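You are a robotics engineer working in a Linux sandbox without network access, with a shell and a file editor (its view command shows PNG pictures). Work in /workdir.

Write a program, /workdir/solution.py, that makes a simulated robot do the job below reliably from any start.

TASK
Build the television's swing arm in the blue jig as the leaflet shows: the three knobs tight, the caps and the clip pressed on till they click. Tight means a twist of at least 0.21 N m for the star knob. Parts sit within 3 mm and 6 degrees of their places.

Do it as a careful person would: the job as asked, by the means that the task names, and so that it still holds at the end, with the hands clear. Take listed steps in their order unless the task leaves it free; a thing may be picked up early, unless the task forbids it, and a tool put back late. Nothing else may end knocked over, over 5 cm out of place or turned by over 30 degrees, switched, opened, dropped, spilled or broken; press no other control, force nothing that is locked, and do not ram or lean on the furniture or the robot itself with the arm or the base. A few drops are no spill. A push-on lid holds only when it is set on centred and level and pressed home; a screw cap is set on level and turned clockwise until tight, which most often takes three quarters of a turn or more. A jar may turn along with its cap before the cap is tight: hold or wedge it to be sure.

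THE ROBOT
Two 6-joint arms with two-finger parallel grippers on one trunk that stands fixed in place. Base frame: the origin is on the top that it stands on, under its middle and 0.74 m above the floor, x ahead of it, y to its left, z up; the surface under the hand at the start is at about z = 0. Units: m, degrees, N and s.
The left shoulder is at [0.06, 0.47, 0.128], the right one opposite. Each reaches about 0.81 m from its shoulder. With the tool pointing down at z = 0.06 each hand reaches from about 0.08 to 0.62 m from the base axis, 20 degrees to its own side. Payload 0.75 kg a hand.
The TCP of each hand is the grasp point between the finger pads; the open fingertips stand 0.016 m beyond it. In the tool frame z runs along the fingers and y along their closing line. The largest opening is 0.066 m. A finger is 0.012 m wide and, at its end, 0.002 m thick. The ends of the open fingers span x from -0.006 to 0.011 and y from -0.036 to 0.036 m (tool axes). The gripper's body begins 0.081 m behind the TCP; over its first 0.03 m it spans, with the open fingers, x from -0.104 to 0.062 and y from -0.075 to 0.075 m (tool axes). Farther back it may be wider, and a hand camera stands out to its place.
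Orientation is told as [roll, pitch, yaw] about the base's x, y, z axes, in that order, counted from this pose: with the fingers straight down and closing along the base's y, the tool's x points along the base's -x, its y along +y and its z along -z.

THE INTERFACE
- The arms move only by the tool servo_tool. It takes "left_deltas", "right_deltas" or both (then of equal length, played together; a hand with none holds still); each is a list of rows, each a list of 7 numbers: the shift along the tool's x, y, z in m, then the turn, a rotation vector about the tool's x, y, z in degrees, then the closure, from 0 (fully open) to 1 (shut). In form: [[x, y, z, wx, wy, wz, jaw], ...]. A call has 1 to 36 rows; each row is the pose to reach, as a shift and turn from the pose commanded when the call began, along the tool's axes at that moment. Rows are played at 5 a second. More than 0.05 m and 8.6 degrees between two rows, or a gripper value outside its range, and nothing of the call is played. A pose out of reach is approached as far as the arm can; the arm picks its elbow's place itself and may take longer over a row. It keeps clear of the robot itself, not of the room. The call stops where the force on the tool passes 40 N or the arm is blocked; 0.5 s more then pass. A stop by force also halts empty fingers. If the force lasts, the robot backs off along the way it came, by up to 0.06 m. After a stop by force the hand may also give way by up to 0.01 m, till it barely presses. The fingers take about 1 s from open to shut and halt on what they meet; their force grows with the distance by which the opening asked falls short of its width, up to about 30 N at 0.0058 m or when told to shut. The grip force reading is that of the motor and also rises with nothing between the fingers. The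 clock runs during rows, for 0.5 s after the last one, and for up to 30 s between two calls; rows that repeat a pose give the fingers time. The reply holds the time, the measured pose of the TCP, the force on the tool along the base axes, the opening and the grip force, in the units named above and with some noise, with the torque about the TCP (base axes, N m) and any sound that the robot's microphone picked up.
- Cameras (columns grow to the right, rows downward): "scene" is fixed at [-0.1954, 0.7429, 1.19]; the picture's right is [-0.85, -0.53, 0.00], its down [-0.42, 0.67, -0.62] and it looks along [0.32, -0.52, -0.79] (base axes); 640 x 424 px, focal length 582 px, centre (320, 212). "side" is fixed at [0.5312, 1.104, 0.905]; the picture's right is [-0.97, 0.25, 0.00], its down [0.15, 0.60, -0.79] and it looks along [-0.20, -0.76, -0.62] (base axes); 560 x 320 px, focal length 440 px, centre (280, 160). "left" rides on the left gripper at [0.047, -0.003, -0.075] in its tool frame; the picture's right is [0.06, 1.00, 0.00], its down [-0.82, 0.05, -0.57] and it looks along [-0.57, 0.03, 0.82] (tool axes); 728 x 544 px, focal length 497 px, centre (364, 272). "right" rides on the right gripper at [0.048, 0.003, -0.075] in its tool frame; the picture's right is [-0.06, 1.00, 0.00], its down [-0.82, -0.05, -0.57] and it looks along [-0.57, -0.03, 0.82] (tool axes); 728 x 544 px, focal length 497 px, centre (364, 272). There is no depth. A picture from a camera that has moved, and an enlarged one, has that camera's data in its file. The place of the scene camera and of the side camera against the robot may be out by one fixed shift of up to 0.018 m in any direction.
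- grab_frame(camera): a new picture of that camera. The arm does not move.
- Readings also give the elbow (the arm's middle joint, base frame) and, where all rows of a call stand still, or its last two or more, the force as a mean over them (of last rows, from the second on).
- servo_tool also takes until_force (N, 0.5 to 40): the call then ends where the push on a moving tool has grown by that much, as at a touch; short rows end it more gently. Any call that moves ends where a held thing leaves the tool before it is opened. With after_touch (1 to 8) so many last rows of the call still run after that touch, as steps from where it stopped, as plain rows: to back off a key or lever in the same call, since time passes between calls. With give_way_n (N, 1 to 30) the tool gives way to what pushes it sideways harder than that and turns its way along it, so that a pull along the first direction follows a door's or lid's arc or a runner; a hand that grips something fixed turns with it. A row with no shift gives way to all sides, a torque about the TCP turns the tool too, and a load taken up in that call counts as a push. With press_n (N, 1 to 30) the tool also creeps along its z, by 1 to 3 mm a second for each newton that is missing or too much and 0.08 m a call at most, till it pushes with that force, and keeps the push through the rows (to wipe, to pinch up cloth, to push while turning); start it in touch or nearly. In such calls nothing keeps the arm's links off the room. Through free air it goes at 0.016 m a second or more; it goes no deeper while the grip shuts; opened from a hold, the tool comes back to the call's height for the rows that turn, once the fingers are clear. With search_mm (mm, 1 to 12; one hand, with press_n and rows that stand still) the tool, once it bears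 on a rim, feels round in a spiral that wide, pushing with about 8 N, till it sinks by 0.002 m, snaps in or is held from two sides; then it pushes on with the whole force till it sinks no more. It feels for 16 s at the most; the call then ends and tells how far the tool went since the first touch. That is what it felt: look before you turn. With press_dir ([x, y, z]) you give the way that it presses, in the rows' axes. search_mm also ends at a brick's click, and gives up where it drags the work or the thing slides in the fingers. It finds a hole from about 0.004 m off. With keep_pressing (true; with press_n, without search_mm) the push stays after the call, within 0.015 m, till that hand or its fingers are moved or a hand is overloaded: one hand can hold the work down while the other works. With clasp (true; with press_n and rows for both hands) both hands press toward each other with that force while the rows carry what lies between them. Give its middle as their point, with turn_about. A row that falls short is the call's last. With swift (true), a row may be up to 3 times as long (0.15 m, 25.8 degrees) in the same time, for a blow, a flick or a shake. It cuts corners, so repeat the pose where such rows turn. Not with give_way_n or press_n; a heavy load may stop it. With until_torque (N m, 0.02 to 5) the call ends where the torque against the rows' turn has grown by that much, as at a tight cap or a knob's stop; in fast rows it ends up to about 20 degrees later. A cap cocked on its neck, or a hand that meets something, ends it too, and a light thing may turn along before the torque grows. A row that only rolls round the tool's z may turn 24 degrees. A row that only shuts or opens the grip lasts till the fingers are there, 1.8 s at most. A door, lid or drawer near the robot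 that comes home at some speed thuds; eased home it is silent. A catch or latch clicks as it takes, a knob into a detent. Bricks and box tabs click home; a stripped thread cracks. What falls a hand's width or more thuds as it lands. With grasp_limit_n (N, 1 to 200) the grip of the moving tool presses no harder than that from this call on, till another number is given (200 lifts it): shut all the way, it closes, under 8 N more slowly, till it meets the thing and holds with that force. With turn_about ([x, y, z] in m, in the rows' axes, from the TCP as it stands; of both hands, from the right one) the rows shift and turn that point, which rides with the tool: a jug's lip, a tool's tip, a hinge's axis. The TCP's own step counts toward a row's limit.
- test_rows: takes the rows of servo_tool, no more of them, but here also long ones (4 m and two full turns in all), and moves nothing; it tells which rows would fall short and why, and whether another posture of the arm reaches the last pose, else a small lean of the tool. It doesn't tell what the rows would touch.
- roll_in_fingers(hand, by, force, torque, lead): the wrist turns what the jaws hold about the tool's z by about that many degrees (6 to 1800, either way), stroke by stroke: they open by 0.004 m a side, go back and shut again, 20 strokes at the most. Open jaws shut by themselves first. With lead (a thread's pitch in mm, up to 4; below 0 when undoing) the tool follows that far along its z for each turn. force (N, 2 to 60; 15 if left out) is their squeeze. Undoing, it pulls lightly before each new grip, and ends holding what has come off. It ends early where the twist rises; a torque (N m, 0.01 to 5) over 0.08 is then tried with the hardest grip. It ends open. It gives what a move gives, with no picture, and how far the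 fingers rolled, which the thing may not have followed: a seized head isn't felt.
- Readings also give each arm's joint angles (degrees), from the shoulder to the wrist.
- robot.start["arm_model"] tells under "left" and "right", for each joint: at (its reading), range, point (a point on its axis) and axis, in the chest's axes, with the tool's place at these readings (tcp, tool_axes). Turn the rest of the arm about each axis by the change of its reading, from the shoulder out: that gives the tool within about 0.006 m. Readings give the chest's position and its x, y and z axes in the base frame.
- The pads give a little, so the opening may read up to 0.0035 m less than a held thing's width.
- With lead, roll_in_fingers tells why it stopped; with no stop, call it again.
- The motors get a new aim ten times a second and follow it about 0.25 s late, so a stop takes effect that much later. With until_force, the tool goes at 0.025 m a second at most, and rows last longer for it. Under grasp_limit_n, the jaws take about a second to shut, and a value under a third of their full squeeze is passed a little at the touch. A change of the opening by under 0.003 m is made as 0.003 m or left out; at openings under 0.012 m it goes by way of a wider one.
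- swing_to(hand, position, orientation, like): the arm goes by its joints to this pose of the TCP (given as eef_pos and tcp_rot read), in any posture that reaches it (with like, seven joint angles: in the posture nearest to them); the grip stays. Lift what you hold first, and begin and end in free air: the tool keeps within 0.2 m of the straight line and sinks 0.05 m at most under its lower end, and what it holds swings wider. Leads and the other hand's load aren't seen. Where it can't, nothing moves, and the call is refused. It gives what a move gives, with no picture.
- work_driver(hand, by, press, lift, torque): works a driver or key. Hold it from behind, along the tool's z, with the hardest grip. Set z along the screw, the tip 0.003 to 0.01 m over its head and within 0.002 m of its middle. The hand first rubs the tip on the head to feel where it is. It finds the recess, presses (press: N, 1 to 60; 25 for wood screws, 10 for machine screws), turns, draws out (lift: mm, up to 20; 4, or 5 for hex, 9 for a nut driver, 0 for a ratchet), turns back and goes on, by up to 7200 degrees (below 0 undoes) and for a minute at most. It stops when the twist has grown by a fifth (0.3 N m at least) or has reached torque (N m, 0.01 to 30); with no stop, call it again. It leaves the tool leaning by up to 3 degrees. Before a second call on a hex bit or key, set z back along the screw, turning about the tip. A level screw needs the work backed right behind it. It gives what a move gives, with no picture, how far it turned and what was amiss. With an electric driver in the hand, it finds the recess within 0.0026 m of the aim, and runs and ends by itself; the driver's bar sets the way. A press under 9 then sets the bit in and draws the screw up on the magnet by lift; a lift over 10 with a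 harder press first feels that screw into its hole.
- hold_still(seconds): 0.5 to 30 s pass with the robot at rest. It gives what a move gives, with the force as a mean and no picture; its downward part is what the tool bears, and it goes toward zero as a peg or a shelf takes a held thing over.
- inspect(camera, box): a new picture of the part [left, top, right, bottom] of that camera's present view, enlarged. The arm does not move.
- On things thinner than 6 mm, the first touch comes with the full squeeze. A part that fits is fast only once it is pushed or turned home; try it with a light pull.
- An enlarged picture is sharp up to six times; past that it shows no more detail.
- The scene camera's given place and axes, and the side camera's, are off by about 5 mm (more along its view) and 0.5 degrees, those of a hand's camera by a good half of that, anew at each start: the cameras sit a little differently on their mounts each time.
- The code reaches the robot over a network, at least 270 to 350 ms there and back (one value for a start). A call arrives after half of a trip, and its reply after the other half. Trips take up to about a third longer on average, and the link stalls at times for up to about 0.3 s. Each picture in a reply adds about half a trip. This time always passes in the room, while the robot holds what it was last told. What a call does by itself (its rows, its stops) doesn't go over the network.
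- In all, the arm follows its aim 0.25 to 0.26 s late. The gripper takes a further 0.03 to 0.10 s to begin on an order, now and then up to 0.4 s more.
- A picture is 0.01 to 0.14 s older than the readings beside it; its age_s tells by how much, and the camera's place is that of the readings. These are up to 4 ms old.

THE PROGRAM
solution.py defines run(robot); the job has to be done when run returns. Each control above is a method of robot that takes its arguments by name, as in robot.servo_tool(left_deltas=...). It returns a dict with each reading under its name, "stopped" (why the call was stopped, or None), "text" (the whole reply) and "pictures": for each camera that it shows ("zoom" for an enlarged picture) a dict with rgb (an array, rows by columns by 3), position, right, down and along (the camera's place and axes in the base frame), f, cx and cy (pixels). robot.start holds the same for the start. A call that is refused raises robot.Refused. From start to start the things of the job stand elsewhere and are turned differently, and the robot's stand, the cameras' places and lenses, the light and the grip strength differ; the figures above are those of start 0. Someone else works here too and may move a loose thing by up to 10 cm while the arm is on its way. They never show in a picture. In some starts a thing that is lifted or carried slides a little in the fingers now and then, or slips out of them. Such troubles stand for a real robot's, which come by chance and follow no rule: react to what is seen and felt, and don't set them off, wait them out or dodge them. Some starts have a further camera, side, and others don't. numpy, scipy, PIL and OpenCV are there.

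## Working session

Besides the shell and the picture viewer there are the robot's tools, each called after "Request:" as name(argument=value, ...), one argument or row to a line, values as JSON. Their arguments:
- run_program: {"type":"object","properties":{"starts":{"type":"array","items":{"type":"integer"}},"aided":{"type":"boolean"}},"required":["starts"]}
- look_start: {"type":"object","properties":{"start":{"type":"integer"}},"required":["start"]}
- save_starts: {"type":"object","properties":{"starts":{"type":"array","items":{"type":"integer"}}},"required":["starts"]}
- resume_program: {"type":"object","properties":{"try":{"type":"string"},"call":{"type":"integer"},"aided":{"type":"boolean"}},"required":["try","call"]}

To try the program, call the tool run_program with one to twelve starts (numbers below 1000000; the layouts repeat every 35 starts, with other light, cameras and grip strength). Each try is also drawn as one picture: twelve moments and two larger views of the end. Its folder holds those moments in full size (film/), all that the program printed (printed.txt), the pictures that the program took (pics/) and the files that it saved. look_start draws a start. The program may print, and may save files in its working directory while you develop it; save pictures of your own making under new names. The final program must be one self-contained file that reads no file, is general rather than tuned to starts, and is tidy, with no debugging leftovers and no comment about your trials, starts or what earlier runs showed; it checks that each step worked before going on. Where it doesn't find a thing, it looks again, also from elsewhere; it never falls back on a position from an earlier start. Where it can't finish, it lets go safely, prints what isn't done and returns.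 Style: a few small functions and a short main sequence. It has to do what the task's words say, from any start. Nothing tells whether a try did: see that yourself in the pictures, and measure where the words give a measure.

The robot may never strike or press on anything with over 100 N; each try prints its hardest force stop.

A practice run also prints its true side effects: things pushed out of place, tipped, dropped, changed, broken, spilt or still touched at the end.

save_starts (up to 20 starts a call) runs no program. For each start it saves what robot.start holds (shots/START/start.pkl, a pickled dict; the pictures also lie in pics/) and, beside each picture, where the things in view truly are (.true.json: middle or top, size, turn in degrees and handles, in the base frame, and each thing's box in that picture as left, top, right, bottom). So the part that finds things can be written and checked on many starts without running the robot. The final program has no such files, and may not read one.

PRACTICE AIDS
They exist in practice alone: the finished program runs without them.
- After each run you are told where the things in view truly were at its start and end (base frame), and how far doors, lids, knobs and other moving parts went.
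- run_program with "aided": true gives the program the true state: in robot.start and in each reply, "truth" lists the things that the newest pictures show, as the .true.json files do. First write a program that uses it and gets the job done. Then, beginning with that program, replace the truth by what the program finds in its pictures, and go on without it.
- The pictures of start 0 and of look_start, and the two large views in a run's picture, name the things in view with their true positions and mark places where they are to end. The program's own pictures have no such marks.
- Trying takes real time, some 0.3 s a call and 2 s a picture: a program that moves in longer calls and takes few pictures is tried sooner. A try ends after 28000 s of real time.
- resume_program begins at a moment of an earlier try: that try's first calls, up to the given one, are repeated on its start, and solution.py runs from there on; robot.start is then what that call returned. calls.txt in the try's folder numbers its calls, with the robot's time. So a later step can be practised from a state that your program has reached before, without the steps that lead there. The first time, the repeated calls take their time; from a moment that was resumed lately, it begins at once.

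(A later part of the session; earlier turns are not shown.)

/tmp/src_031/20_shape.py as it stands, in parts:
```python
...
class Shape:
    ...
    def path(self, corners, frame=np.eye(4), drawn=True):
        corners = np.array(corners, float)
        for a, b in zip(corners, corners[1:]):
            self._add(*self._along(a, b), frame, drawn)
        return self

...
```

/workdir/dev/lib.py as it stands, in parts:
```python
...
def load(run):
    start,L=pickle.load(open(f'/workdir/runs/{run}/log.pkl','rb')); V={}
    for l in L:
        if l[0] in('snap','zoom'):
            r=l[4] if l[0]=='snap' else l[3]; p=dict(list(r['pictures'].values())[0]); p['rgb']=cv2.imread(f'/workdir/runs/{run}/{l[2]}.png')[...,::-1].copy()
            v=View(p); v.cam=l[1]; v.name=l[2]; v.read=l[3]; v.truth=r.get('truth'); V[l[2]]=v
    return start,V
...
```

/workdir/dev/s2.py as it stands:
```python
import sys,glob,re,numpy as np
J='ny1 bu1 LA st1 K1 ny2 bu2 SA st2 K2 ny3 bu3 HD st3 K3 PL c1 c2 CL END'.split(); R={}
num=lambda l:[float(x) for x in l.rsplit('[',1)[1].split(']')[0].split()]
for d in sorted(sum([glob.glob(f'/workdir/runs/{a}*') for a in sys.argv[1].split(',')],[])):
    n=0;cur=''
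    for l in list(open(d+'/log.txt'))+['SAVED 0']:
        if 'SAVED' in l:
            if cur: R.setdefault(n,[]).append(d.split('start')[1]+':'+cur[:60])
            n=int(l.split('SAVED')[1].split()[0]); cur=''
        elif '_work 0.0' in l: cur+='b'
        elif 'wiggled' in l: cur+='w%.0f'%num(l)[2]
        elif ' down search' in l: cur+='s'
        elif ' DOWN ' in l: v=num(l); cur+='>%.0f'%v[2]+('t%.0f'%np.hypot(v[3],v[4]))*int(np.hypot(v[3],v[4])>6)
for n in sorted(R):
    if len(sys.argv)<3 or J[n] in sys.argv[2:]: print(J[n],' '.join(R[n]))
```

Request:
run_program(
  starts=[0,6,11,14,21,24,25,28,30,32,33,16],
  aided=true,
)

```text
start 0: the program ran to its end; ended at 2351 s after 954 calls; force stops 3, the hardest at 40 N; side effects: none; picture: runs/031_start0/film.png
truly, at the start (base frame, m): nylon washer middle [0.25, -0.27, 0.02], turned 62.0 degrees; flanged bush middle [0.343, -0.49, 0.012], turned 7.0 degrees; long arm middle [0.586, 0.289, 0.035], turned 99.0 degrees; steel washer middle [0.307, -0.3, 0.02], turned 62.0 degrees; nylon washer middle [0.22, -0.326, 0.02], turned 62.0 degrees; flanged bush middle [0.458, -0.178, 0.012], turned 41.0 degrees; short arm middle [0.215, 0.295, 0.035], turned 178.0 degrees; steel washer middle [0.276, -0.357, 0.02], turned 62.0 degrees; nylon washer middle [0.19, -0.383, 0.02], turned 62.0 degrees; flanged bush middle [0.438, -0.411, 0.012], turned -56.0 degrees; swivel head middle [0.203, 0.452, 0.02], turned 8.0 degrees; steel washer middle [0.246, -0.413, 0.02], turned 62.0 degrees; television plate middle [0.348, 0.418, 0.013], turned -131.0 degrees; star knob middle [0.645, -0.355, 0.009], turned 171.0 degrees; star knob middle [0.459, -0.24, 0.009], turned -14.0 degrees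; star knob middle [0.425, -0.493, 0.009], turned -52.0 degrees
truly, at the end (base frame, m): nylon washer middle [0.338, 0.106, 0.036], turned -105.0 degrees; flanged bush middle [0.305, -0.031, 0.079], turned 119.0 degrees; long arm middle [0.321, 0.037, 0.076], turned -103.0 degrees; nylon washer middle [0.306, -0.031, 0.065], turned 84.0 degrees; flanged bush middle [0.352, -0.131, 0.108], turned 47.0 degrees; short arm middle [0.329, -0.081, 0.106], turned -65.0 degrees; flanged bush middle [0.338, 0.105, 0.05], turned -1.0 degrees; swivel head middle [0.337, -0.144, 0.119], turned -140.0 degrees; steel washer middle [0.306, -0.03, 0.094], turned 165.0 degrees; television plate middle [0.314, -0.162, 0.13], turned -140.0 degrees; star knob middle [0.305, -0.031, 0.105], turned -159.0 degrees; star knob middle [0.338, 0.105, 0.075], turned 25.0 degrees; star knob middle [0.353, -0.13, 0.134], turned -47.0 degrees; lock cap middle [0.329, -0.175, 0.136], turned -166.0 degrees; lock cap middle [0.305, -0.146, 0.136], turned -109.0 degrees; cable clip middle [0.321, 0.037, 0.063], turned -103.0 degrees

start 6: the program ran to its end; ended at 1981 s after 822 calls; force stops 0; side effects: none; picture: runs/031_start6/film.png
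truly, at the start (base frame, m): nylon washer middle [0.275, -0.282, 0.02], turned 93.0 degrees; flanged bush middle [0.468, -0.304, 0.012], turned -90.0 degrees; long arm middle [0.111, 0.102, 0.035], turned -78.0 degrees; steel washer middle [0.339, -0.278, 0.02], turned 93.0 degrees; nylon washer middle [0.279, -0.346, 0.02], turned 93.0 degrees; flanged bush middle [0.482, 0.033, 0.012], turned -142.0 degrees; short arm middle [0.464, 0.237, 0.035], turned -38.0 degrees; steel washer middle [0.343, -0.342, 0.02], turned 93.0 degrees; nylon washer middle [0.282, -0.41, 0.02], turned 93.0 degrees; flanged bush middle [0.164, -0.217, 0.012], turned -125.0 degrees; swivel head middle [0.144, 0.335, 0.02], turned -38.0 degrees; steel washer middle [0.346, -0.406, 0.02], turned 93.0 degrees; television plate middle [0.302, 0.496, 0.013], turned 151.0 degrees; star knob middle [0.216, -0.062, 0.009], turned 60.0 degrees; star knob middle [0.172, -0.139, 0.009], turned -14.0 degrees; star knob middle [0.49, -0.13, 0.009], turned 74.0 degrees
truly, at the end (base frame, m): nylon washer middle [0.338, 0.155, 0.036], turned 142.0 degrees; flanged bush middle [0.305, 0.02, 0.079], turned -44.0 degrees; long arm middle [0.322, 0.088, 0.076], turned -104.0 degrees; steel washer middle [0.353, -0.077, 0.124], turned 72.0 degrees; nylon washer middle [0.352, -0.078, 0.095], turned 126.0 degrees; flanged bush middle [0.338, 0.155, 0.049], turned -155.0 degrees; short arm middle [0.329, -0.029, 0.106], turned -64.0 degrees; steel washer middle [0.338, 0.155, 0.065], turned 135.0 degrees; nylon washer middle [0.305, 0.019, 0.065], turned 148.0 degrees; flanged bush middle [0.353, -0.078, 0.108], turned 158.0 degrees; swivel head middle [0.338, -0.091, 0.119], turned -140.0 degrees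; steel washer middle [0.305, 0.02, 0.094], turned 175.0 degrees; television plate middle [0.316, -0.11, 0.13], turned -140.0 degrees; star knob middle [0.338, 0.155, 0.075], turned 36.0 degrees; star knob middle [0.305, 0.02, 0.105], turned -112.0 degrees; star knob middle [0.353, -0.078, 0.134], turned -146.0 degrees

start 11: the program ran to its end; ended at 2155 s after 868 calls; force stops 0; side effects: none; picture: runs/031_start11/film.png
truly, at the start (base frame, m): nylon washer middle [0.306, -0.252, 0.02], turned 105.0 degrees; flanged bush middle [0.439, -0.083, 0.012], turned 126.0 degrees; long arm middle [0.445, 0.289, 0.035], turned 94.0 degrees; steel washer middle [0.368, -0.236, 0.02], turned 105.0 degrees; nylon washer middle [0.322, -0.314, 0.02], turned 105.0 degrees; flanged bush middle [0.509, -0.292, 0.012], turned -121.0 degrees; short arm middle [0.132, 0.21, 0.035], turned -88.0 degrees; steel washer middle [0.384, -0.298, 0.02], turned 105.0 degrees; nylon washer middle [0.339, -0.376, 0.02], turned 105.0 degrees; flanged bush middle [0.587, -0.361, 0.012], turned 139.0 degrees; swivel head middle [0.258, 0.401, 0.02], turned -178.0 degrees; steel washer middle [0.401, -0.36, 0.02], turned 105.0 degrees; television plate middle [0.284, 0.468, 0.013], turned 164.0 degrees; star knob middle [0.591, -0.137, 0.009], turned -173.0 degrees; star knob middle [0.517, -0.073, 0.009], turned 171.0 degrees; star knob middle [0.18, -0.307, 0.009], turned 107.0 degrees
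truly, at the end (base frame, m): flanged bush middle [0.352, -0.028, 0.108], turned 171.0 degrees; long arm middle [0.321, 0.138, 0.076], turned -104.0 degrees; steel washer middle [0.305, 0.07, 0.094], turned 162.0 degrees; nylon washer middle [0.305, 0.07, 0.065], turned 144.0 degrees; flanged bush middle [0.304, 0.07, 0.079], turned -65.0 degrees; short arm middle [0.328, 0.022, 0.106], turned -64.0 degrees; steel washer middle [0.337, 0.205, 0.065], turned 144.0 degrees; nylon washer middle [0.338, 0.204, 0.036], turned 156.0 degrees; flanged bush middle [0.338, 0.205, 0.05], turned -97.0 degrees; swivel head middle [0.337, -0.042, 0.119], turned -135.0 degrees; steel washer middle [0.352, -0.027, 0.124], turned 112.0 degrees; television plate middle [0.317, -0.063, 0.13], turned -136.0 degrees; star knob middle [0.352, -0.028, 0.134], turned -170.0 degrees; star knob middle [0.304, 0.07, 0.105], turned 125.0 degrees; star knob middle [0.338, 0.205, 0.075], turned 104.0 degrees; lock cap middle [0.332, -0.074, 0.136], turned -88.0 degrees

start 14: the program ran to its end; ended at 1967 s after 785 calls; force stops 0; side effects: none; picture: runs/031_start14/film.png
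truly, at the start (base frame, m): nylon washer middle [0.167, -0.109, 0.02], turned 94.0 degrees; flanged bush middle [0.104, -0.286, 0.012], turned 140.0 degrees; long arm middle [0.324, 0.518, 0.035], turned -178.0 degrees; steel washer middle [0.231, -0.104, 0.02], turned 94.0 degrees; nylon washer middle [0.172, -0.172, 0.02], turned 94.0 degrees; flanged bush middle [0.465, -0.014, 0.012], turned -59.0 degrees; short arm middle [0.488, 0.319, 0.035], turned 113.0 degrees; steel washer middle [0.236, -0.168, 0.02], turned 94.0 degrees; nylon washer middle [0.176, -0.236, 0.02], turned 94.0 degrees; flanged bush middle [0.417, -0.16, 0.012], turned 99.0 degrees; swivel head middle [0.197, 0.677, 0.02], turned -24.0 degrees; steel washer middle [0.24, -0.232, 0.02], turned 94.0 degrees; television plate middle [0.409, 0.752, 0.011], turned 70.0 degrees; star knob middle [0.2, 0.011, 0.009], turned -73.0 degrees; star knob middle [0.357, -0.271, 0.009], turned -60.0 degrees; star knob middle [0.422, 0.159, 0.009], turned 98.0 degrees
truly, at the end (base frame, m): nylon washer middle [0.338, 0.305, 0.036], turned 75.0 degrees; flanged bush middle [0.352, 0.069, 0.108], turned -124.0 degrees; long arm middle [0.322, 0.236, 0.076], turned -104.0 degrees; steel washer middle [0.338, 0.305, 0.065], turned 46.0 degrees; nylon washer middle [0.304, 0.168, 0.065], turned 74.0 degrees; short arm middle [0.329, 0.119, 0.106], turned -65.0 degrees; steel washer middle [0.305, 0.168, 0.094], turned 107.0 degrees; nylon washer middle [0.352, 0.069, 0.095], turned 38.0 degrees; flanged bush middle [0.304, 0.169, 0.079], turned -172.0 degrees; swivel head middle [0.336, 0.056, 0.119], turned -140.0 degrees; steel washer middle [0.352, 0.069, 0.124], turned 93.0 degrees; television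 plate middle [0.315, 0.038, 0.13], turned -140.0 degrees; star knob middle [0.338, 0.305, 0.075], turned -51.0 degrees; star knob middle [0.352, 0.069, 0.134], turned -59.0 degrees; star knob middle [0.305, 0.169, 0.105], turned -140.0 degrees; lock cap middle [0.329, 0.025, 0.136], turned 119.0 degrees

start 21: the program ran to its end; ended at 2110 s after 879 calls; force stops 1, the hardest at 40 N; side effects: none; picture: runs/031_start21/film.png
truly, at the start (base frame, m): nylon washer middle [0.303, -0.27, 0.02], turned 91.0 degrees; flanged bush middle [0.395, -0.472, 0.012], turned 141.0 degrees; long arm middle [0.334, 0.223, 0.035], turned 11.0 degrees; steel washer middle [0.367, -0.268, 0.02], turned 91.0 degrees; nylon washer middle [0.304, -0.334, 0.02], turned 91.0 degrees; flanged bush middle [0.09, -0.065, 0.012], turned 144.0 degrees; short arm middle [0.307, 0.347, 0.035], turned 16.0 degrees; steel washer middle [0.368, -0.332, 0.02], turned 91.0 degrees; nylon washer middle [0.306, -0.398, 0.02], turned 91.0 degrees; flanged bush middle [0.188, -0.518, 0.012], turned -37.0 degrees; swivel head middle [0.209, 0.467, 0.02], turned -106.0 degrees; steel washer middle [0.37, -0.396, 0.02], turned 91.0 degrees; television plate middle [0.651, 0.266, 0.013], turned 161.0 degrees; star knob middle [0.678, -0.303, 0.009], turned 77.0 degrees; star knob middle [0.345, -0.572, 0.009], turned 156.0 degrees; star knob middle [0.633, -0.436, 0.009], turned 84.0 degrees
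truly, at the end (base frame, m): nylon washer middle [0.353, -0.13, 0.095], turned 105.0 degrees; flanged bush middle [0.304, -0.032, 0.079], turned -145.0 degrees; long arm middle [0.321, 0.037, 0.076], turned -105.0 degrees; steel washer middle [0.338, 0.104, 0.065], turned 96.0 degrees; nylon washer middle [0.338, 0.105, 0.036], turned 114.0 degrees; flanged bush middle [0.338, 0.105, 0.05], turned 180.0 degrees; short arm middle [0.329, -0.081, 0.106], turned -63.0 degrees; steel washer middle [0.354, -0.13, 0.124], turned 107.0 degrees; nylon washer middle [0.303, -0.031, 0.065], turned 145.0 degrees; flanged bush middle [0.354, -0.13, 0.108], turned -59.0 degrees; swivel head middle [0.339, -0.142, 0.119], turned -142.0 degrees; steel washer middle [0.303, -0.032, 0.094], turned 176.0 degrees; television plate middle [0.316, -0.16, 0.13], turned -142.0 degrees; star knob middle [0.354, -0.13, 0.134], turned -137.0 degrees; star knob middle [0.304, -0.031, 0.105], turned 39.0 degrees; star knob middle [0.338, 0.105, 0.075], turned 51.0 degrees

start 24: the program ran to its end; ended at 1998 s after 804 calls; force stops 6, the hardest at 40 N; side effects: none; picture: runs/031_start24/film.png
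truly, at the start (base frame, m): nylon washer middle [0.269, -0.135, 0.02], turned 85.0 degrees; flanged bush middle [0.089, 0.011, 0.012], turned 2.0 degrees; long arm middle [0.179, 0.611, 0.035], turned 68.0 degrees; steel washer middle [0.332, -0.14, 0.02], turned 85.0 degrees; nylon washer middle [0.264, -0.198, 0.02], turned 85.0 degrees; flanged bush middle [0.362, -0.371, 0.012], turned -47.0 degrees; short arm middle [0.1, 0.222, 0.035], turned 16.0 degrees; steel washer middle [0.327, -0.203, 0.02], turned 85.0 degrees; nylon washer middle [0.258, -0.262, 0.02], turned 85.0 degrees; flanged bush middle [0.168, 0.071, 0.012], turned -2.0 degrees; swivel head middle [0.443, 0.659, 0.02], turned 13.0 degrees; steel washer middle [0.322, -0.267, 0.02], turned 85.0 degrees; television plate middle [0.639, 0.55, 0.017], turned 160.0 degrees; star knob middle [0.393, -0.046, 0.009], turned -146.0 degrees; star knob middle [0.199, -0.051, 0.009], turned -78.0 degrees; star knob middle [0.271, -0.064, 0.009], turned -15.0 degrees
truly, at the end (base frame, m): nylon washer middle [0.338, 0.305, 0.036], turned -82.0 degrees; long arm middle [0.322, 0.238, 0.076], turned -104.0 degrees; steel washer middle [0.338, 0.306, 0.065], turned 103.0 degrees; nylon washer middle [0.305, 0.17, 0.065], turned 102.0 degrees; flanged bush middle [0.352, 0.071, 0.108], turned 49.0 degrees; short arm middle [0.328, 0.121, 0.106], turned -65.0 degrees; steel washer middle [0.305, 0.17, 0.094], turned 139.0 degrees; nylon washer middle [0.352, 0.071, 0.095], turned 80.0 degrees; swivel head middle [0.337, 0.058, 0.119], turned -135.0 degrees; steel washer middle [0.352, 0.072, 0.124], turned 85.0 degrees; television plate middle [0.317, 0.038, 0.13], turned -136.0 degrees; star knob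 middle [0.352, 0.071, 0.134], turned -173.0 degrees; star knob middle [0.338, 0.305, 0.075], turned -134.0 degrees; star knob middle [0.305, 0.17, 0.105], turned -28.0 degrees; cable clip middle [0.322, 0.237, 0.063], turned 76.0 degrees; peg board middle [0.286, -0.205, 0.012], turned -95.0 degrees

start 25: the program ran to its end; ended at 1822 s after 775 calls; force stops 2, the hardest at 40 N; side effects: none; picture: runs/031_start25/film.png
truly, at the start (base frame, m): nylon washer middle [0.361, -0.097, 0.02], turned 79.0 degrees; flanged bush middle [0.198, 0.107, 0.012], turned 71.0 degrees; long arm middle [0.387, 0.579, 0.035], turned -91.0 degrees; steel washer middle [0.424, -0.11, 0.02], turned 79.0 degrees; nylon washer middle [0.348, -0.16, 0.02], turned 79.0 degrees; flanged bush middle [0.265, -0.186, 0.012], turned -155.0 degrees; short arm middle [0.167, 0.31, 0.035], turned -139.0 degrees; steel washer middle [0.411, -0.172, 0.02], turned 79.0 degrees; nylon washer middle [0.336, -0.223, 0.02], turned 79.0 degrees; flanged bush middle [0.516, -0.22, 0.012], turned -122.0 degrees; swivel head middle [0.152, 0.596, 0.02], turned 175.0 degrees; steel washer middle [0.399, -0.235, 0.02], turned 79.0 degrees; television plate middle [0.575, 0.513, 0.013], turned 163.0 degrees; star knob middle [0.191, 0.007, 0.009], turned -22.0 degrees; star knob middle [0.115, -0.091, 0.009], turned -42.0 degrees; star knob middle [0.596, -0.088, 0.009], turned -19.0 degrees
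truly, at the end (base frame, m): nylon washer middle [0.338, 0.305, 0.036], turned -151.0 degrees; long arm middle [0.321, 0.238, 0.076], turned -104.0 degrees; nylon washer middle [0.35, 0.072, 0.095], turned 81.0 degrees; short arm middle [0.327, 0.122, 0.106], turned -65.0 degrees; steel washer middle [0.351, 0.072, 0.124], turned 83.0 degrees; nylon washer middle [0.304, 0.171, 0.065], turned 72.0 degrees; flanged bush middle [0.351, 0.072, 0.108], turned -87.0 degrees; swivel head middle [0.337, 0.058, 0.119], turned -135.0 degrees; steel washer middle [0.304, 0.171, 0.094], turned 137.0 degrees; television plate middle [0.317, 0.038, 0.13], turned -135.0 degrees; star knob middle [0.304, 0.171, 0.105], turned -36.0 degrees; star knob middle [0.338, 0.305, 0.075], turned 0.0 degrees; star knob middle [0.351, 0.072, 0.134], turned 7.0 degrees; lock cap middle [0.333, 0.027, 0.136], turned -42.0 degrees; lock cap middle [0.306, 0.054, 0.136], turned -18.0 degrees; cable clip middle [0.321, 0.238, 0.063], turned 74.0 degrees

start 28: the program ran to its end; ended at 1918 s after 794 calls; force stops 1, the hardest at 40 N; side effects: none; picture: runs/031_start28/film.png
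truly, at the start (base frame, m): nylon washer middle [0.331, -0.222, 0.02], turned 92.0 degrees; flanged bush middle [0.172, 0.052, 0.012], turned 84.0 degrees; long arm middle [0.09, 0.196, 0.035], turned -146.0 degrees; steel washer middle [0.395, -0.22, 0.02], turned 92.0 degrees; nylon washer middle [0.333, -0.286, 0.02], turned 92.0 degrees; flanged bush middle [0.463, -0.189, 0.012], turned -55.0 degrees; short arm middle [0.26, 0.489, 0.035], turned 92.0 degrees; steel washer middle [0.397, -0.284, 0.02], turned 92.0 degrees; nylon washer middle [0.336, -0.35, 0.02], turned 92.0 degrees; flanged bush middle [0.49, -0.341, 0.012], turned -94.0 degrees; swivel head middle [0.347, 0.529, 0.02], turned 144.0 degrees; steel washer middle [0.4, -0.348, 0.02], turned 92.0 degrees; television plate middle [0.565, 0.294, 0.017], turned 148.0 degrees; star knob middle [0.45, -0.051, 0.009], turned -129.0 degrees; star knob middle [0.26, -0.219, 0.009], turned -56.0 degrees; star knob middle [0.279, -0.443, 0.009], turned 82.0 degrees
truly, at the end (base frame, m): nylon washer middle [0.304, 0.019, 0.065], turned 98.0 degrees; flanged bush middle [0.338, 0.155, 0.049], turned 118.0 degrees; long arm middle [0.321, 0.087, 0.076], turned -104.0 degrees; steel washer middle [0.304, 0.019, 0.094], turned 147.0 degrees; nylon washer middle [0.352, -0.081, 0.095], turned 81.0 degrees; short arm middle [0.329, -0.031, 0.106], turned -64.0 degrees; steel washer middle [0.353, -0.08, 0.124], turned 109.0 degrees; nylon washer middle [0.338, 0.155, 0.036], turned 118.0 degrees; flanged bush middle [0.305, 0.019, 0.079], turned -24.0 degrees; swivel head middle [0.337, -0.093, 0.119], turned -140.0 degrees; television plate middle [0.316, -0.112, 0.13], turned -139.0 degrees;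 star knob middle [0.304, 0.019, 0.105], turned -172.0 degrees; star knob middle [0.353, -0.08, 0.134], turned -45.0 degrees; star knob middle [0.338, 0.155, 0.075], turned 158.0 degrees; cable clip middle [0.321, 0.087, 0.063], turned 77.0 degrees; peg board middle [0.358, -0.286, 0.012], turned -89.0 degrees

start 30: the program ran to its end; ended at 2165 s after 881 calls; force stops 1, the hardest at 40 N; side effects: none; picture: runs/031_start30/film.png
truly, at the start (base frame, m): nylon washer middle [0.232, -0.205, 0.02], turned 83.0 degrees; flanged bush middle [0.157, -0.304, 0.012], turned -9.0 degrees; long arm middle [0.25, 0.368, 0.035], turned -3.0 degrees; steel washer middle [0.296, -0.213, 0.02], turned 83.0 degrees; nylon washer middle [0.225, -0.269, 0.02], turned 83.0 degrees; flanged bush middle [0.454, -0.284, 0.012], turned -6.0 degrees; short arm middle [0.15, 0.082, 0.035], turned 8.0 degrees; steel washer middle [0.288, -0.276, 0.02], turned 83.0 degrees; nylon washer middle [0.217, -0.332, 0.02], turned 83.0 degrees; flanged bush middle [0.47, -0.167, 0.012], turned 64.0 degrees; swivel head middle [0.326, 0.461, 0.02], turned -150.0 degrees; steel washer middle [0.281, -0.34, 0.02], turned 83.0 degrees; television plate middle [0.599, 0.459, 0.013], turned 158.0 degrees; star knob middle [0.095, -0.021, 0.009], turned -157.0 degrees; star knob middle [0.162, -0.025, 0.009], turned -119.0 degrees; star knob middle [0.467, -0.084, 0.009], turned 129.0 degrees
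truly, at the end (base frame, m): nylon washer middle [0.305, 0.07, 0.065], turned 95.0 degrees; flanged bush middle [0.353, -0.029, 0.108], turned -136.0 degrees; long arm middle [0.322, 0.138, 0.076], turned -104.0 degrees; steel washer middle [0.305, 0.069, 0.094], turned 122.0 degrees; nylon washer middle [0.338, 0.205, 0.036], turned 86.0 degrees; flanged bush middle [0.338, 0.205, 0.05], turned 79.0 degrees; short arm middle [0.328, 0.02, 0.106], turned -64.0 degrees; steel washer middle [0.337, 0.205, 0.065], turned 98.0 degrees; nylon washer middle [0.353, -0.029, 0.095], turned 43.0 degrees; flanged bush middle [0.304, 0.07, 0.079], turned 93.0 degrees; swivel head middle [0.338, -0.042, 0.119], turned -138.0 degrees; steel washer middle [0.353, -0.029, 0.124], turned 102.0 degrees; television plate middle [0.317, -0.061, 0.13], turned -138.0 degrees; star knob middle [0.352, -0.029, 0.134], turned 69.0 degrees; star knob middle [0.304, 0.07, 0.105], turned -26.0 degrees; lock cap middle [0.306, -0.045, 0.136], turned -164.0 degrees

start 32: the program ran to its end; ended at 2266 s after 909 calls; force stops 1, the hardest at 40 N; side effects: none; picture: runs/031_start32/film.png
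truly, at the start (base frame, m): nylon washer middle [0.351, -0.113, 0.02], turned 88.0 degrees; flanged bush middle [0.257, -0.119, 0.012], turned 144.0 degrees; long arm middle [0.251, 0.648, 0.035], turned 141.0 degrees; steel washer middle [0.415, -0.116, 0.02], turned 88.0 degrees; nylon washer middle [0.348, -0.177, 0.02], turned 88.0 degrees; flanged bush middle [0.516, 0.039, 0.012], turned 85.0 degrees; short arm middle [0.306, 0.49, 0.035], turned -170.0 degrees; steel washer middle [0.412, -0.18, 0.02], turned 88.0 degrees; nylon washer middle [0.346, -0.241, 0.02], turned 88.0 degrees; flanged bush middle [0.442, 0.02, 0.012], turned 156.0 degrees; swivel head middle [0.139, 0.256, 0.02], turned -72.0 degrees; steel washer middle [0.41, -0.244, 0.02], turned 88.0 degrees; television plate middle [0.299, 0.419, 0.015], turned 95.0 degrees; star knob middle [0.069, 0.082, 0.009], turned -139.0 degrees; star knob middle [0.601, -0.194, 0.009], turned 59.0 degrees; star knob middle [0.143, -0.263, 0.009], turned 34.0 degrees
truly, at the end (base frame, m): nylon washer middle [0.338, 0.305, 0.036], turned -104.0 degrees; flanged bush middle [0.305, 0.169, 0.079], turned 162.0 degrees; long arm middle [0.322, 0.237, 0.076], turned -104.0 degrees; steel washer middle [0.352, 0.069, 0.124], turned 77.0 degrees; nylon washer middle [0.305, 0.169, 0.065], turned 139.0 degrees; short arm middle [0.329, 0.118, 0.106], turned -64.0 degrees; steel washer middle [0.305, 0.169, 0.094], turned 139.0 degrees; flanged bush middle [0.338, 0.305, 0.049], turned -127.0 degrees; swivel head middle [0.337, 0.057, 0.119], turned -141.0 degrees; steel washer middle [0.338, 0.304, 0.065], turned 120.0 degrees; television plate middle [0.315, 0.04, 0.13], turned -142.0 degrees;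 star knob middle [0.353, 0.069, 0.134], turned -84.0 degrees; star knob middle [0.305, 0.169, 0.105], turned 93.0 degrees; star knob middle [0.338, 0.305, 0.075], turned 54.0 degrees; lock cap middle [0.305, 0.056, 0.136], turned -5.0 degrees; lock cap middle [0.329, 0.026, 0.136], turned -170.0 degrees

start 33: the program ran to its end; ended at 2259 s after 903 calls; force stops 0; side effects: none; picture: runs/031_start33/film.png
truly, at the start (base frame, m): nylon washer middle [0.249, -0.145, 0.02], turned 98.0 degrees; flanged bush middle [0.172, 0.06, 0.012], turned 161.0 degrees; long arm middle [0.34, 0.642, 0.035], turned -79.0 degrees; steel washer middle [0.312, -0.136, 0.02], turned 98.0 degrees; nylon washer middle [0.258, -0.209, 0.02], turned 98.0 degrees; flanged bush middle [0.194, -0.017, 0.012], turned -23.0 degrees; short arm middle [0.275, 0.456, 0.035], turned -158.0 degrees; steel washer middle [0.321, -0.2, 0.02], turned 98.0 degrees; nylon washer middle [0.267, -0.272, 0.02], turned 98.0 degrees; flanged bush middle [0.403, -0.042, 0.012], turned -12.0 degrees; swivel head middle [0.457, 0.381, 0.02], turned 80.0 degrees; steel washer middle [0.33, -0.263, 0.02], turned 98.0 degrees; television plate middle [0.16, 0.615, 0.013], turned -30.0 degrees; star knob middle [0.428, -0.231, 0.009], turned 38.0 degrees; star knob middle [0.445, -0.103, 0.009], turned -140.0 degrees; star knob middle [0.627, -0.203, 0.009], turned -55.0 degrees
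truly, at the end (base frame, m): flanged bush middle [0.304, 0.169, 0.079], turned -146.0 degrees; long arm middle [0.322, 0.237, 0.076], turned -105.0 degrees; steel washer middle [0.338, 0.304, 0.065], turned 69.0 degrees; nylon washer middle [0.352, 0.069, 0.095], turned 62.0 degrees; flanged bush middle [0.338, 0.305, 0.05], turned 23.0 degrees; short arm middle [0.328, 0.119, 0.106], turned -64.0 degrees; steel washer middle [0.352, 0.07, 0.124], turned 126.0 degrees; nylon washer middle [0.304, 0.17, 0.065], turned 94.0 degrees; flanged bush middle [0.352, 0.069, 0.108], turned -73.0 degrees; swivel head middle [0.337, 0.056, 0.119], turned -142.0 degrees; steel washer middle [0.304, 0.169, 0.094], turned 155.0 degrees; television plate middle [0.315, 0.038, 0.13], turned -142.0 degrees; star knob middle [0.338, 0.305, 0.075], turned 127.0 degrees; star knob middle [0.304, 0.17, 0.105], turned 101.0 degrees; star knob middle [0.352, 0.07, 0.134], turned -151.0 degrees; cable clip middle [0.322, 0.237, 0.063], turned -105.0 degrees

start 16: the program ran to its end; ended at 2025 s after 840 calls; force stops 2, the hardest at 40 N; side effects: none; picture: runs/031_start16/film.png
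truly, at the start (base frame, m): nylon washer middle [0.272, -0.35, 0.02], turned 92.0 degrees; flanged bush middle [0.634, -0.376, 0.012], turned 40.0 degrees; long arm middle [0.128, 0.175, 0.035], turned 167.0 degrees; steel washer middle [0.336, -0.348, 0.02], turned 92.0 degrees; nylon washer middle [0.274, -0.414, 0.02], turned 92.0 degrees; flanged bush middle [0.498, -0.306, 0.012], turned -111.0 degrees; short arm middle [0.349, 0.38, 0.035], turned -48.0 degrees; steel washer middle [0.338, -0.412, 0.02], turned 92.0 degrees; nylon washer middle [0.276, -0.478, 0.02], turned 92.0 degrees; flanged bush middle [0.375, -0.256, 0.012], turned 7.0 degrees; swivel head middle [0.098, 0.296, 0.02], turned 54.0 degrees; steel washer middle [0.34, -0.476, 0.02], turned 92.0 degrees; television plate middle [0.499, 0.307, 0.017], turned 40.0 degrees; star knob middle [0.433, -0.4, 0.009], turned -13.0 degrees; star knob middle [0.19, -0.41, 0.009], turned 169.0 degrees; star knob middle [0.444, -0.129, 0.009], turned 108.0 degrees
truly, at the end (base frame, m): nylon washer middle [0.304, -0.032, 0.065], turned 145.0 degrees; long arm middle [0.321, 0.036, 0.076], turned -103.0 degrees; steel washer middle [0.354, -0.131, 0.124], turned 111.0 degrees; nylon washer middle [0.353, -0.131, 0.095], turned 128.0 degrees; flanged bush middle [0.353, -0.131, 0.108], turned -73.0 degrees; short arm middle [0.329, -0.082, 0.106], turned -64.0 degrees; steel washer middle [0.338, 0.105, 0.065], turned 142.0 degrees; nylon washer middle [0.338, 0.105, 0.036], turned 116.0 degrees; flanged bush middle [0.305, -0.032, 0.079], turned 43.0 degrees; swivel head middle [0.338, -0.143, 0.119], turned -141.0 degrees; steel washer middle [0.305, -0.032, 0.094], turned -159.0 degrees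; television plate middle [0.316, -0.161, 0.13], turned -141.0 degrees; star knob middle [0.338, 0.105, 0.075], turned 23.0 degrees; star knob middle [0.353, -0.131, 0.134], turned 106.0 degrees; star knob middle [0.305, -0.032, 0.105], turned -84.0 degrees; lock cap middle [0.33, -0.173, 0.136], turned -175.0 degrees
```

```bash
cd /workdir; rm -rf /tmp/src_031; cp -r src /tmp/src_031; python3 dev/sm.py 031; grep -E "TROUBLE|Traceback|SOUND|tip up|passed its limit|blocked|left the tool" runs/031_start*/log.txt | grep -v "heard: snap$" | sed 's/runs.031_//; s/log.txt//; s/(the readings.*//' | cut -c1-170 | head -70
```

```text
031_start0 [19] bu1@87:{90 has got lost}w. st1@155:wwF. K2@386:wT...{425 has got lost}rw. ny3@560:F{572 above its post}gw. PL@761:ruw. c1@810:w.F OK
031_start6 [19] bu2@278:S{287 has got lost}w. PL@609:rS{617 has got lost}ruw. c2@703:{713 in the fingers}gw. OK
031_start11 [19] HD@511:orw. c1@713:{726 in the fingers}gw. OK
031_start14 [19] ny1@55:{61 the nylon washer}w. PL@608:oww. OK
031_start16 [19] st1@137:wF. bu2@272:{274 has got lost}w. HD@469:rww. PL@627:oruFw. c1@702:w.S OK
031_start21 [19] LA@114:w...w. st1@170:wF. K1@204:r{226 has got lost}w. SA@341:S{351 has got lost}S{366 has got lost}w. PL@689:ruw. OK
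031_start24 [19] st1@147:rFw. ny2@248:rFw. st2@337:rFw. ny3@442:BFwwF. st3@540:wF. OK
031_start25 [19] ny3@444:wF. st3@529:wF. OK
031_start28 [19] ny2@259:Fw. PL@595:ruww. OK
031_start30 [19] bu1@93:r{97 has got lost}rw. st2@351:wFw. c1@707:{718 in the fingers}gw. c2@765:ww. OK
031_start32 [19] ny1@54:{59 the nylon washer}w. ny2@252:r{274 has got lost}w. bu2@302:{311 has got lost}w. SA@347:ow. HD@581:S{588 has got lost}S{605 has got lost}w. st3@641:wF. OK
031_start33 [19] ny1@55:{60 the nylon washer}w. LA@115:{118 has got lost}w. SA@318:{321 has got lost}w. st3@569:ww{613 in the fingers}gw. OK
start0/:[90 222s] TROUBLE the bush has got lost
start0/:[193 510s] STOPPED stopped in row 20 (right hand): the force on the tool passed its limit at 40 N 
start0/:[414 1045s] SOUND heard: thud
start0/:[425 1069s] TROUBLE the knob has got lost
start0/:[572 1417s] STOPPED stopped in row 21 (right hand): the force on the tool passed its limit at 40 N 
start0/:[572 1417s] TROUBLE the nylon washer is held up above its post
start0/:[790 1934s] tip up 1.9279 17.8583
start0/:[846 2079s] STOPPED stopped in row 8 (right hand): the force on the tool passed its limit at 40 N 
start11/:[726 1805s] TROUBLE the cap sits askew in the fingers
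start14/:[61 142s] TROUBLE the left hand does not get at the nylon washer
start16/:[162 405s] STOPPED stopped in row 18 (right hand): the force on the tool passed its limit at 40 N 
start16/:[274 653s] TROUBLE the bush has got lost
start16/:[682 1644s] tip up 2.1617 17.8168
start16/:[686 1660s] STOPPED stopped in row 9 (right hand): the force on the tool passed its limit at 40 N 
start16/:[726 1756s] STOPPED stopped in row 4 (right hand): the held thing left the tool
start21/:[199 492s] STOPPED stopped in row 16 (right hand): the force on the tool passed its limit at 40 N 
start21/:[226 550s] TROUBLE the knob has got lost
start21/:[351 836s] STOPPED stopped in row 8 (left hand): the held thing left the tool
start21/:[351 836s] TROUBLE the short arm has got lost
start21/:[366 870s] STOPPED stopped in row 7 (left hand): the held thing left the tool
start21/:[366 870s] TROUBLE the short arm has got lost
start21/:[722 1722s] tip up -8.7158 15.5954
start24/:[162 414s] STOPPED stopped in row 4 (right hand): the force on the tool passed its limit at 40 N 
start24/:[263 650s] STOPPED stopped in row 4 (right hand): the force on the tool passed its limit at 40 N 
start24/:[353 864s] STOPPED stopped in row 1 (right hand): the force on the tool passed its limit at 40 N 
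start24/:[458 1112s] STOPPED stopped in row 5 (right hand): the arm was blocked (hand on something outside)
start24/:[461 1119s] STOPPED stopped in row 5 (right hand): the force on the tool passed its limit at 40 N 
start24/:[485 1201s] STOPPED stopped in row 21 (right hand): the force on the tool passed its limit at 40 N 
start24/:[566 1418s] STOPPED stopped in row 25 (right hand): the force on the tool passed its limit at 40 N 
start25/:[470 1096s] STOPPED stopped in row 18 (right hand): the force on the tool passed its limit at 40 N 
start25/:[556 1325s] STOPPED stopped in row 23 (right hand): the force on the tool passed its limit at 40 N 
start28/:[271 617s] STOPPED stopped in row 21 (right hand): the force on the tool passed its limit at 40 N 
start28/:[624 1485s] tip up 0.0346 17.2893
start30/:[97 230s] TROUBLE the bush has got lost
start30/:[380 928s] STOPPED stopped in row 27 (right hand): the force on the tool passed its limit at 40 N 
start30/:[718 1752s] TROUBLE the cap sits askew in the fingers
start32/:[59 139s] TROUBLE the left hand does not get at the nylon washer
start32/:[274 664s] TROUBLE the nylon washer has got lost
start32/:[311 747s] TROUBLE the bush has got lost
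start32/:[588 1454s] STOPPED stopped in row 7 (left hand): the held thing left the tool
start32/:[588 1454s] TROUBLE the swivel head has got lost
start32/:[605 1494s] STOPPED stopped in row 1 (left hand): the held thing left the tool
start32/:[605 1494s] TROUBLE the swivel head has got lost
start32/:[667 1661s] STOPPED stopped in row 20 (right hand): the force on the tool passed its limit at 40 N 
start33/:[60 145s] TROUBLE the left hand does not get at the nylon washer
start33/:[118 316s] TROUBLE the long arm has got lost
start33/:[321 813s] TROUBLE the short arm has got lost
start33/:[613 1530s] TROUBLE the steel washer sits askew in the fingers
start6/:[287 656s] STOPPED stopped in row 1 (right hand): the held thing left the tool
start6/:[287 656s] TROUBLE the bush has got lost
start6/:[617 1459s] STOPPED stopped in row 6 (left hand): the held thing left the tool
start6/:[617 1459s] TROUBLE the plate has got lost
start6/:[652 1546s] tip up -8.4966 10.7278
start6/:[713 1699s] TROUBLE the cap sits askew in the fingers
```

```bash
cd /workdir; python3 dev/s2.py 031; grep -c "heard: snap" runs/031_start*/log.txt | tr '\n' ' '
```

```text
ny1 0:w-2>18t12>14t12>11t13>12t13s>4t11 11:w-5>0 14:w-5>12>3 16:w-1>26>19>16>16s>3t7 21:w-6>4 24:w-4>24>22s>7>7s>7 25:w-5>10>5 28:w-6>1 30:w-5>2 32:w-5>9>9s>9 33:w-0>30s>8>8s>8 6:w-7>1t8
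bu1 0:w-2>25s>12>11s>0 11:w-4>-0 14:w-5>5 16:w-5>-0 21:w-5>14t8>12t7s>4 24:w-5>6>1 25:w-4>-0 28:w-6>5 30:w-2>12>5 32:w-5>4 33:w-5>7>-0 6:w-4>7>1
LA 0:w-4>0 11:w-5>1 14:w-5>1 16:w-4>-0 21:w-3>8>4w-6>3 24:w-4>22t11s>17t8>-3 25:w-6>-0 28:w-4>1 30:w-4>21t10s>-0 32:w-4>0 33:w-5>-0 6:w-3>22t11s>0
st1 0:w-0>19t10w-7>8>8s>8 11:w-5>0 14:w-0>20s>7t11>7t11s>7t9 16:w2>6>6s>6 21:w-0>20s>5>5s>5 24:w-6>3 25:w-4>-0 28:w-6>-0 30:w-4>0 32:w-7>1 33:w-5>6>6s>6 6:w-7>1
K1 0:w-6>7 11:w-5>7 14:w-6>7 16:w-6>8 21:w-4>8 24:w-7>8 25:w-6>6 28:w-5>8 30:w-1>15s>7 32:w-6>7 33:w-6>7 6:w-3>8
ny2 0:w-2>7t12>0t10 11:w-1>29s>5 14:w-4>10>4 16:w-8>2 21:w-8>2 24:w-6>0 25:w-6>1 28:w-1>6>7s>5 30:w-7>5>3 32:w-6>0t7 33:w-5>5 6:w-5>3t7
bu2 0:w-3>14>12s>1 11:w2>30s>1 14:w-5>-0 16:w-7>10>2 21:w-4>0 24:w-6>1 25:w-6>-0 28:w-0>28s>1 30:w-8>0 32:w-1>25s>1 33:w-5>0 6:w0>25s>-0
SA 0:w0>-2 11:w1>0 14:w-3>16t11s>-3 16:w-3>-1 21:w-3>-2 24:w-4>2 25:w-4>-2 28:w-3>-3 30:w-0>2 32:w-4>1 33:w-4>-1 6:w2>0
st2 0:w-7>2 11:w0>20s>4 14:w-4>4 16:w-5>3 21:w-4>2 24:w-6>-1 25:w-5>-0 28:w-7>10>7>4 30:w-3>19t22s>14t21>14t21s>14t21w-3>8>8s>7 32:w-6>-0 33:w-7>-1 6:w-6>2
K2 0:w0>8w-0>17s>7 11:w-6>7 14:w-7>9 16:w-3>8 21:w-3>8 24:w-6>7 25:w-4>8 28:w-8>8 30:w-7>9 32:w-5>7 33:w-5>8 6:w-9>7
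ny3 0:w-8>0 11:w-4>4 14:w-8>4t6 16:w-6>2 21:w-4>14>9>4 24:w-9>9w3>9>9s>9 25:w-7>6>6s>5 28:w-2>3 30:w-5>4 32:w1>7>8s>3 33:w-1>6t9>0 6:w-4>3
bu3 0:w-7>2 11:w-3>3 14:w-2>2 16:w-6>0 21:w-6>2 24:w-0>0 25:w-6>2 28:w-8>1 30:w1>0 32:w-4>0 33:w-4>-0 6:w-6>0
HD 0:w-8>0 11:w-6>1 14:w-0>20s>13t15>13t15s>0 16:w0>21s>20w-7>-0 21:w-8>6>0 24:w-1>3 25:w-6>10>9s>1 28:w-5>2 30:w-4>3 32:w-0>20s>0 33:w-6>0 6:w-7>0
st3 0:w-7>1 11:w-0>1 14:w0>8>4 16:w-5>2 21:w-0>21s>3 24:w-2>14t13>10t13>12t13s>9t12>9t11 25:w-1>21s>6t6>11t7s>6>6 28:w-4>3 30:w-7>3 32:w-6>9>8s>7 33:w-2>18s>16t8w-3>18s>13t9w-5>2 6:w-8>4
K3 0:w-8>8 11:w-8>8 14:w-4>7 16:w-6>7 21:w-0>18s>8 24:w-8>8 25:w-7>8 28:w-8>8 30:w-9>7 32:w-6>8 33:w2>9 6:w-5>8
PL 0:w-1>15s>2 11:w-7>5>5 14:w1>17s>10w1>17s>4 16:w1>18s>4 21:w-1>16s>3 24:w2>18s>2 25:w-7>4 28:w-2>14s>18w-7>4 30:w-2>6>4 32:w2>18s>7>6s>6 33:w-7>5>5s>5 6:w-6>4
c1 0:w-6>3 11:w-5>3 14:w-6>3 16:w-8>2 21:w-5>4 24:w-2>3 25:w-6>3 28:w-5>4 30:w-0>3 32:w-5>3 33:w-6>3t9 6:w2>4
c2 0:w-6>3 11:w-6>3 14:w-6>3 16:w-7>2 21:w-5>4 24:w-7>2 25:w-6>4 28:w-5>3 30:w-4>7w-6>3 32:w-6>4 33:w-6>3 6:w2>16s>2
CL 0:w-5>2 11:w-5>2 14:w-6>2 16:w-8>2 21:w-5>2 24:w-6>2 25:w-5>2 28:w-6>2 30:w-5>2 32:w-6>2 33:w-5>2 6:w-5>2
runs/031_start0/log.txt:3 runs/031_start11/log.txt:3 runs/031_start14/log.txt:3 runs/031_start16/log.txt:3 runs/031_start21/log.txt:3 runs/031_start24/log.txt:3 runs/031_start25/log.txt:3 runs/031_start28/log.txt:3 runs/031_start30/log.txt:3 runs/031_start32/log.txt:3 runs/031_start33/log.txt:3 runs/031_start6/log.txt:3 
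```

```bash
cd /workdir; for s in 24 25 11 32 21; do echo start $s; grep -A1 "_sits" runs/031_start$s/log.txt | grep TRUE | sed -E 's/.*TRUE //; s/tilt.*//; s/0\.//g; s/washer|flanged|star|television|swivel//' | awk 'NR>2' | tr '\n' '|' | sed 's/  */ /g'; echo; done; python3 - <<'EOF'
import json
d=json.load(open('/workdir/shots/0/pics/000_scene.true.json')) if __import__('os').path.exists('/workdir/shots/0/pics/000_scene.true.json') else None
print(type(d), (d[0] if isinstance(d,list) else {k:(v if not isinstance(v,list) else v[:1]) for k,v in d.items()}))
EOF
```

```text
start 24
long arm [321, 238, 076] -104.0 |steel [338, 306, 065] 103.0 | knob [338, 305, 075] -136.0 |nylon [303, 17, 065] 103.0 | bush [303, 17, 079] -52.0 |short arm [327, 121, 106] -64.0 |steel [303, 17, 094] 139.0 | knob [303, 17, 105] -29.0 |nylon [352, 072, 095] 81.0 | bush [352, 073, 108] 50 | head [338, 059, 119] -139.0 |steel [352, 073, 124] 84.0 | knob [352, 071, 134] -173.0 | plate [316, 038, 13] -137.0 |
start 25
long arm [32, 239, 076] -104.0 |steel [337, 305, 065] 89.0 | knob [338, 305, 075] 0 |nylon [303, 171, 065] 72.0 | bush [303, 171, 079] -164.0 |short arm [328, 122, 106] -65.0 |steel [303, 171, 094] 138.0 | knob [304, 171, 105] -37.0 |nylon [351, 072, 095] 82.0 | bush [352, 073, 108] -85.0 | head [337, 058, 119] -138.0 |steel [352, 073, 124] 81.0 | knob [351, 073, 134] 7.0 | plate [317, 038, 13] -135.0 |
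start 11
long arm [321, 138, 076] -105.0 |steel [337, 205, 065] 144.0 | knob [338, 205, 075] 103.0 |nylon [304, 071, 065] 144.0 | bush [304, 071, 079] -64.0 |short arm [327, 022, 106] -65.0 |steel [304, 07, 094] 162.0 | knob [303, 071, 104] 124.0 |nylon [351, -028, 095] 100 | bush [351, -028, 108] 168.0 | head [335, -043, 12] -138.0 |steel [35, -028, 124] 112.0 | knob [352, -028, 134] -171.0 | plate [315, -062, 13] -137.0 |
start 32
long arm [322, 237, 076] -104.0 |steel [338, 305, 065] 120 | knob [338, 305, 075] 53.0 |nylon [305, 169, 065] 139.0 | bush [305, 17, 079] 161.0 |short arm [329, 119, 106] -64.0 |steel [304, 17, 094] 140 | knob [303, 17, 105] 91.0 |nylon [353, 07, 095] 99.0 | bush [354, 07, 108] 62.0 | head [337, 056, 119] -140 |steel [354, 071, 124] 79.0 | knob [354, 07, 134] -83.0 | plate [314, 041, 13] -143.0 |
start 21
long arm [32, 034, 086] -105.0 |long arm [32, 034, 086] -105.0 |long arm [32, 034, 086] -105.0 |long arm [321, 038, 076] -104.0 |steel [338, 104, 065] 97.0 | knob [338, 105, 075] 50 |nylon [304, -031, 065] 145.0 | bush [304, -031, 079] -144.0 |short arm [329, -082, 106] -64.0 |steel [304, -032, 094] 176.0 | knob [304, -031, 104] 39.0 |nylon [353, -13, 095] 105.0 | bush [354, -13, 108] -49.0 | head [338, -143, 119] -139.0 |steel [354, -13, 124] 107.0 | knob [353, -13, 134] -137.0 | plate [316, -16, 13] -142.0 |
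<class 'dict'> {'time_s': 0.0, 'things': [{'name': 'nylon washer', 'centre': [0.25, -0.27, 0.02], 'size': [0.032, 0.032, 0.004], 'yaw': 62.0, 'tilt': 0, 'foot_top_z': [0.018, 0.022], 'box': [375, 156, 387, 166]}]}
```

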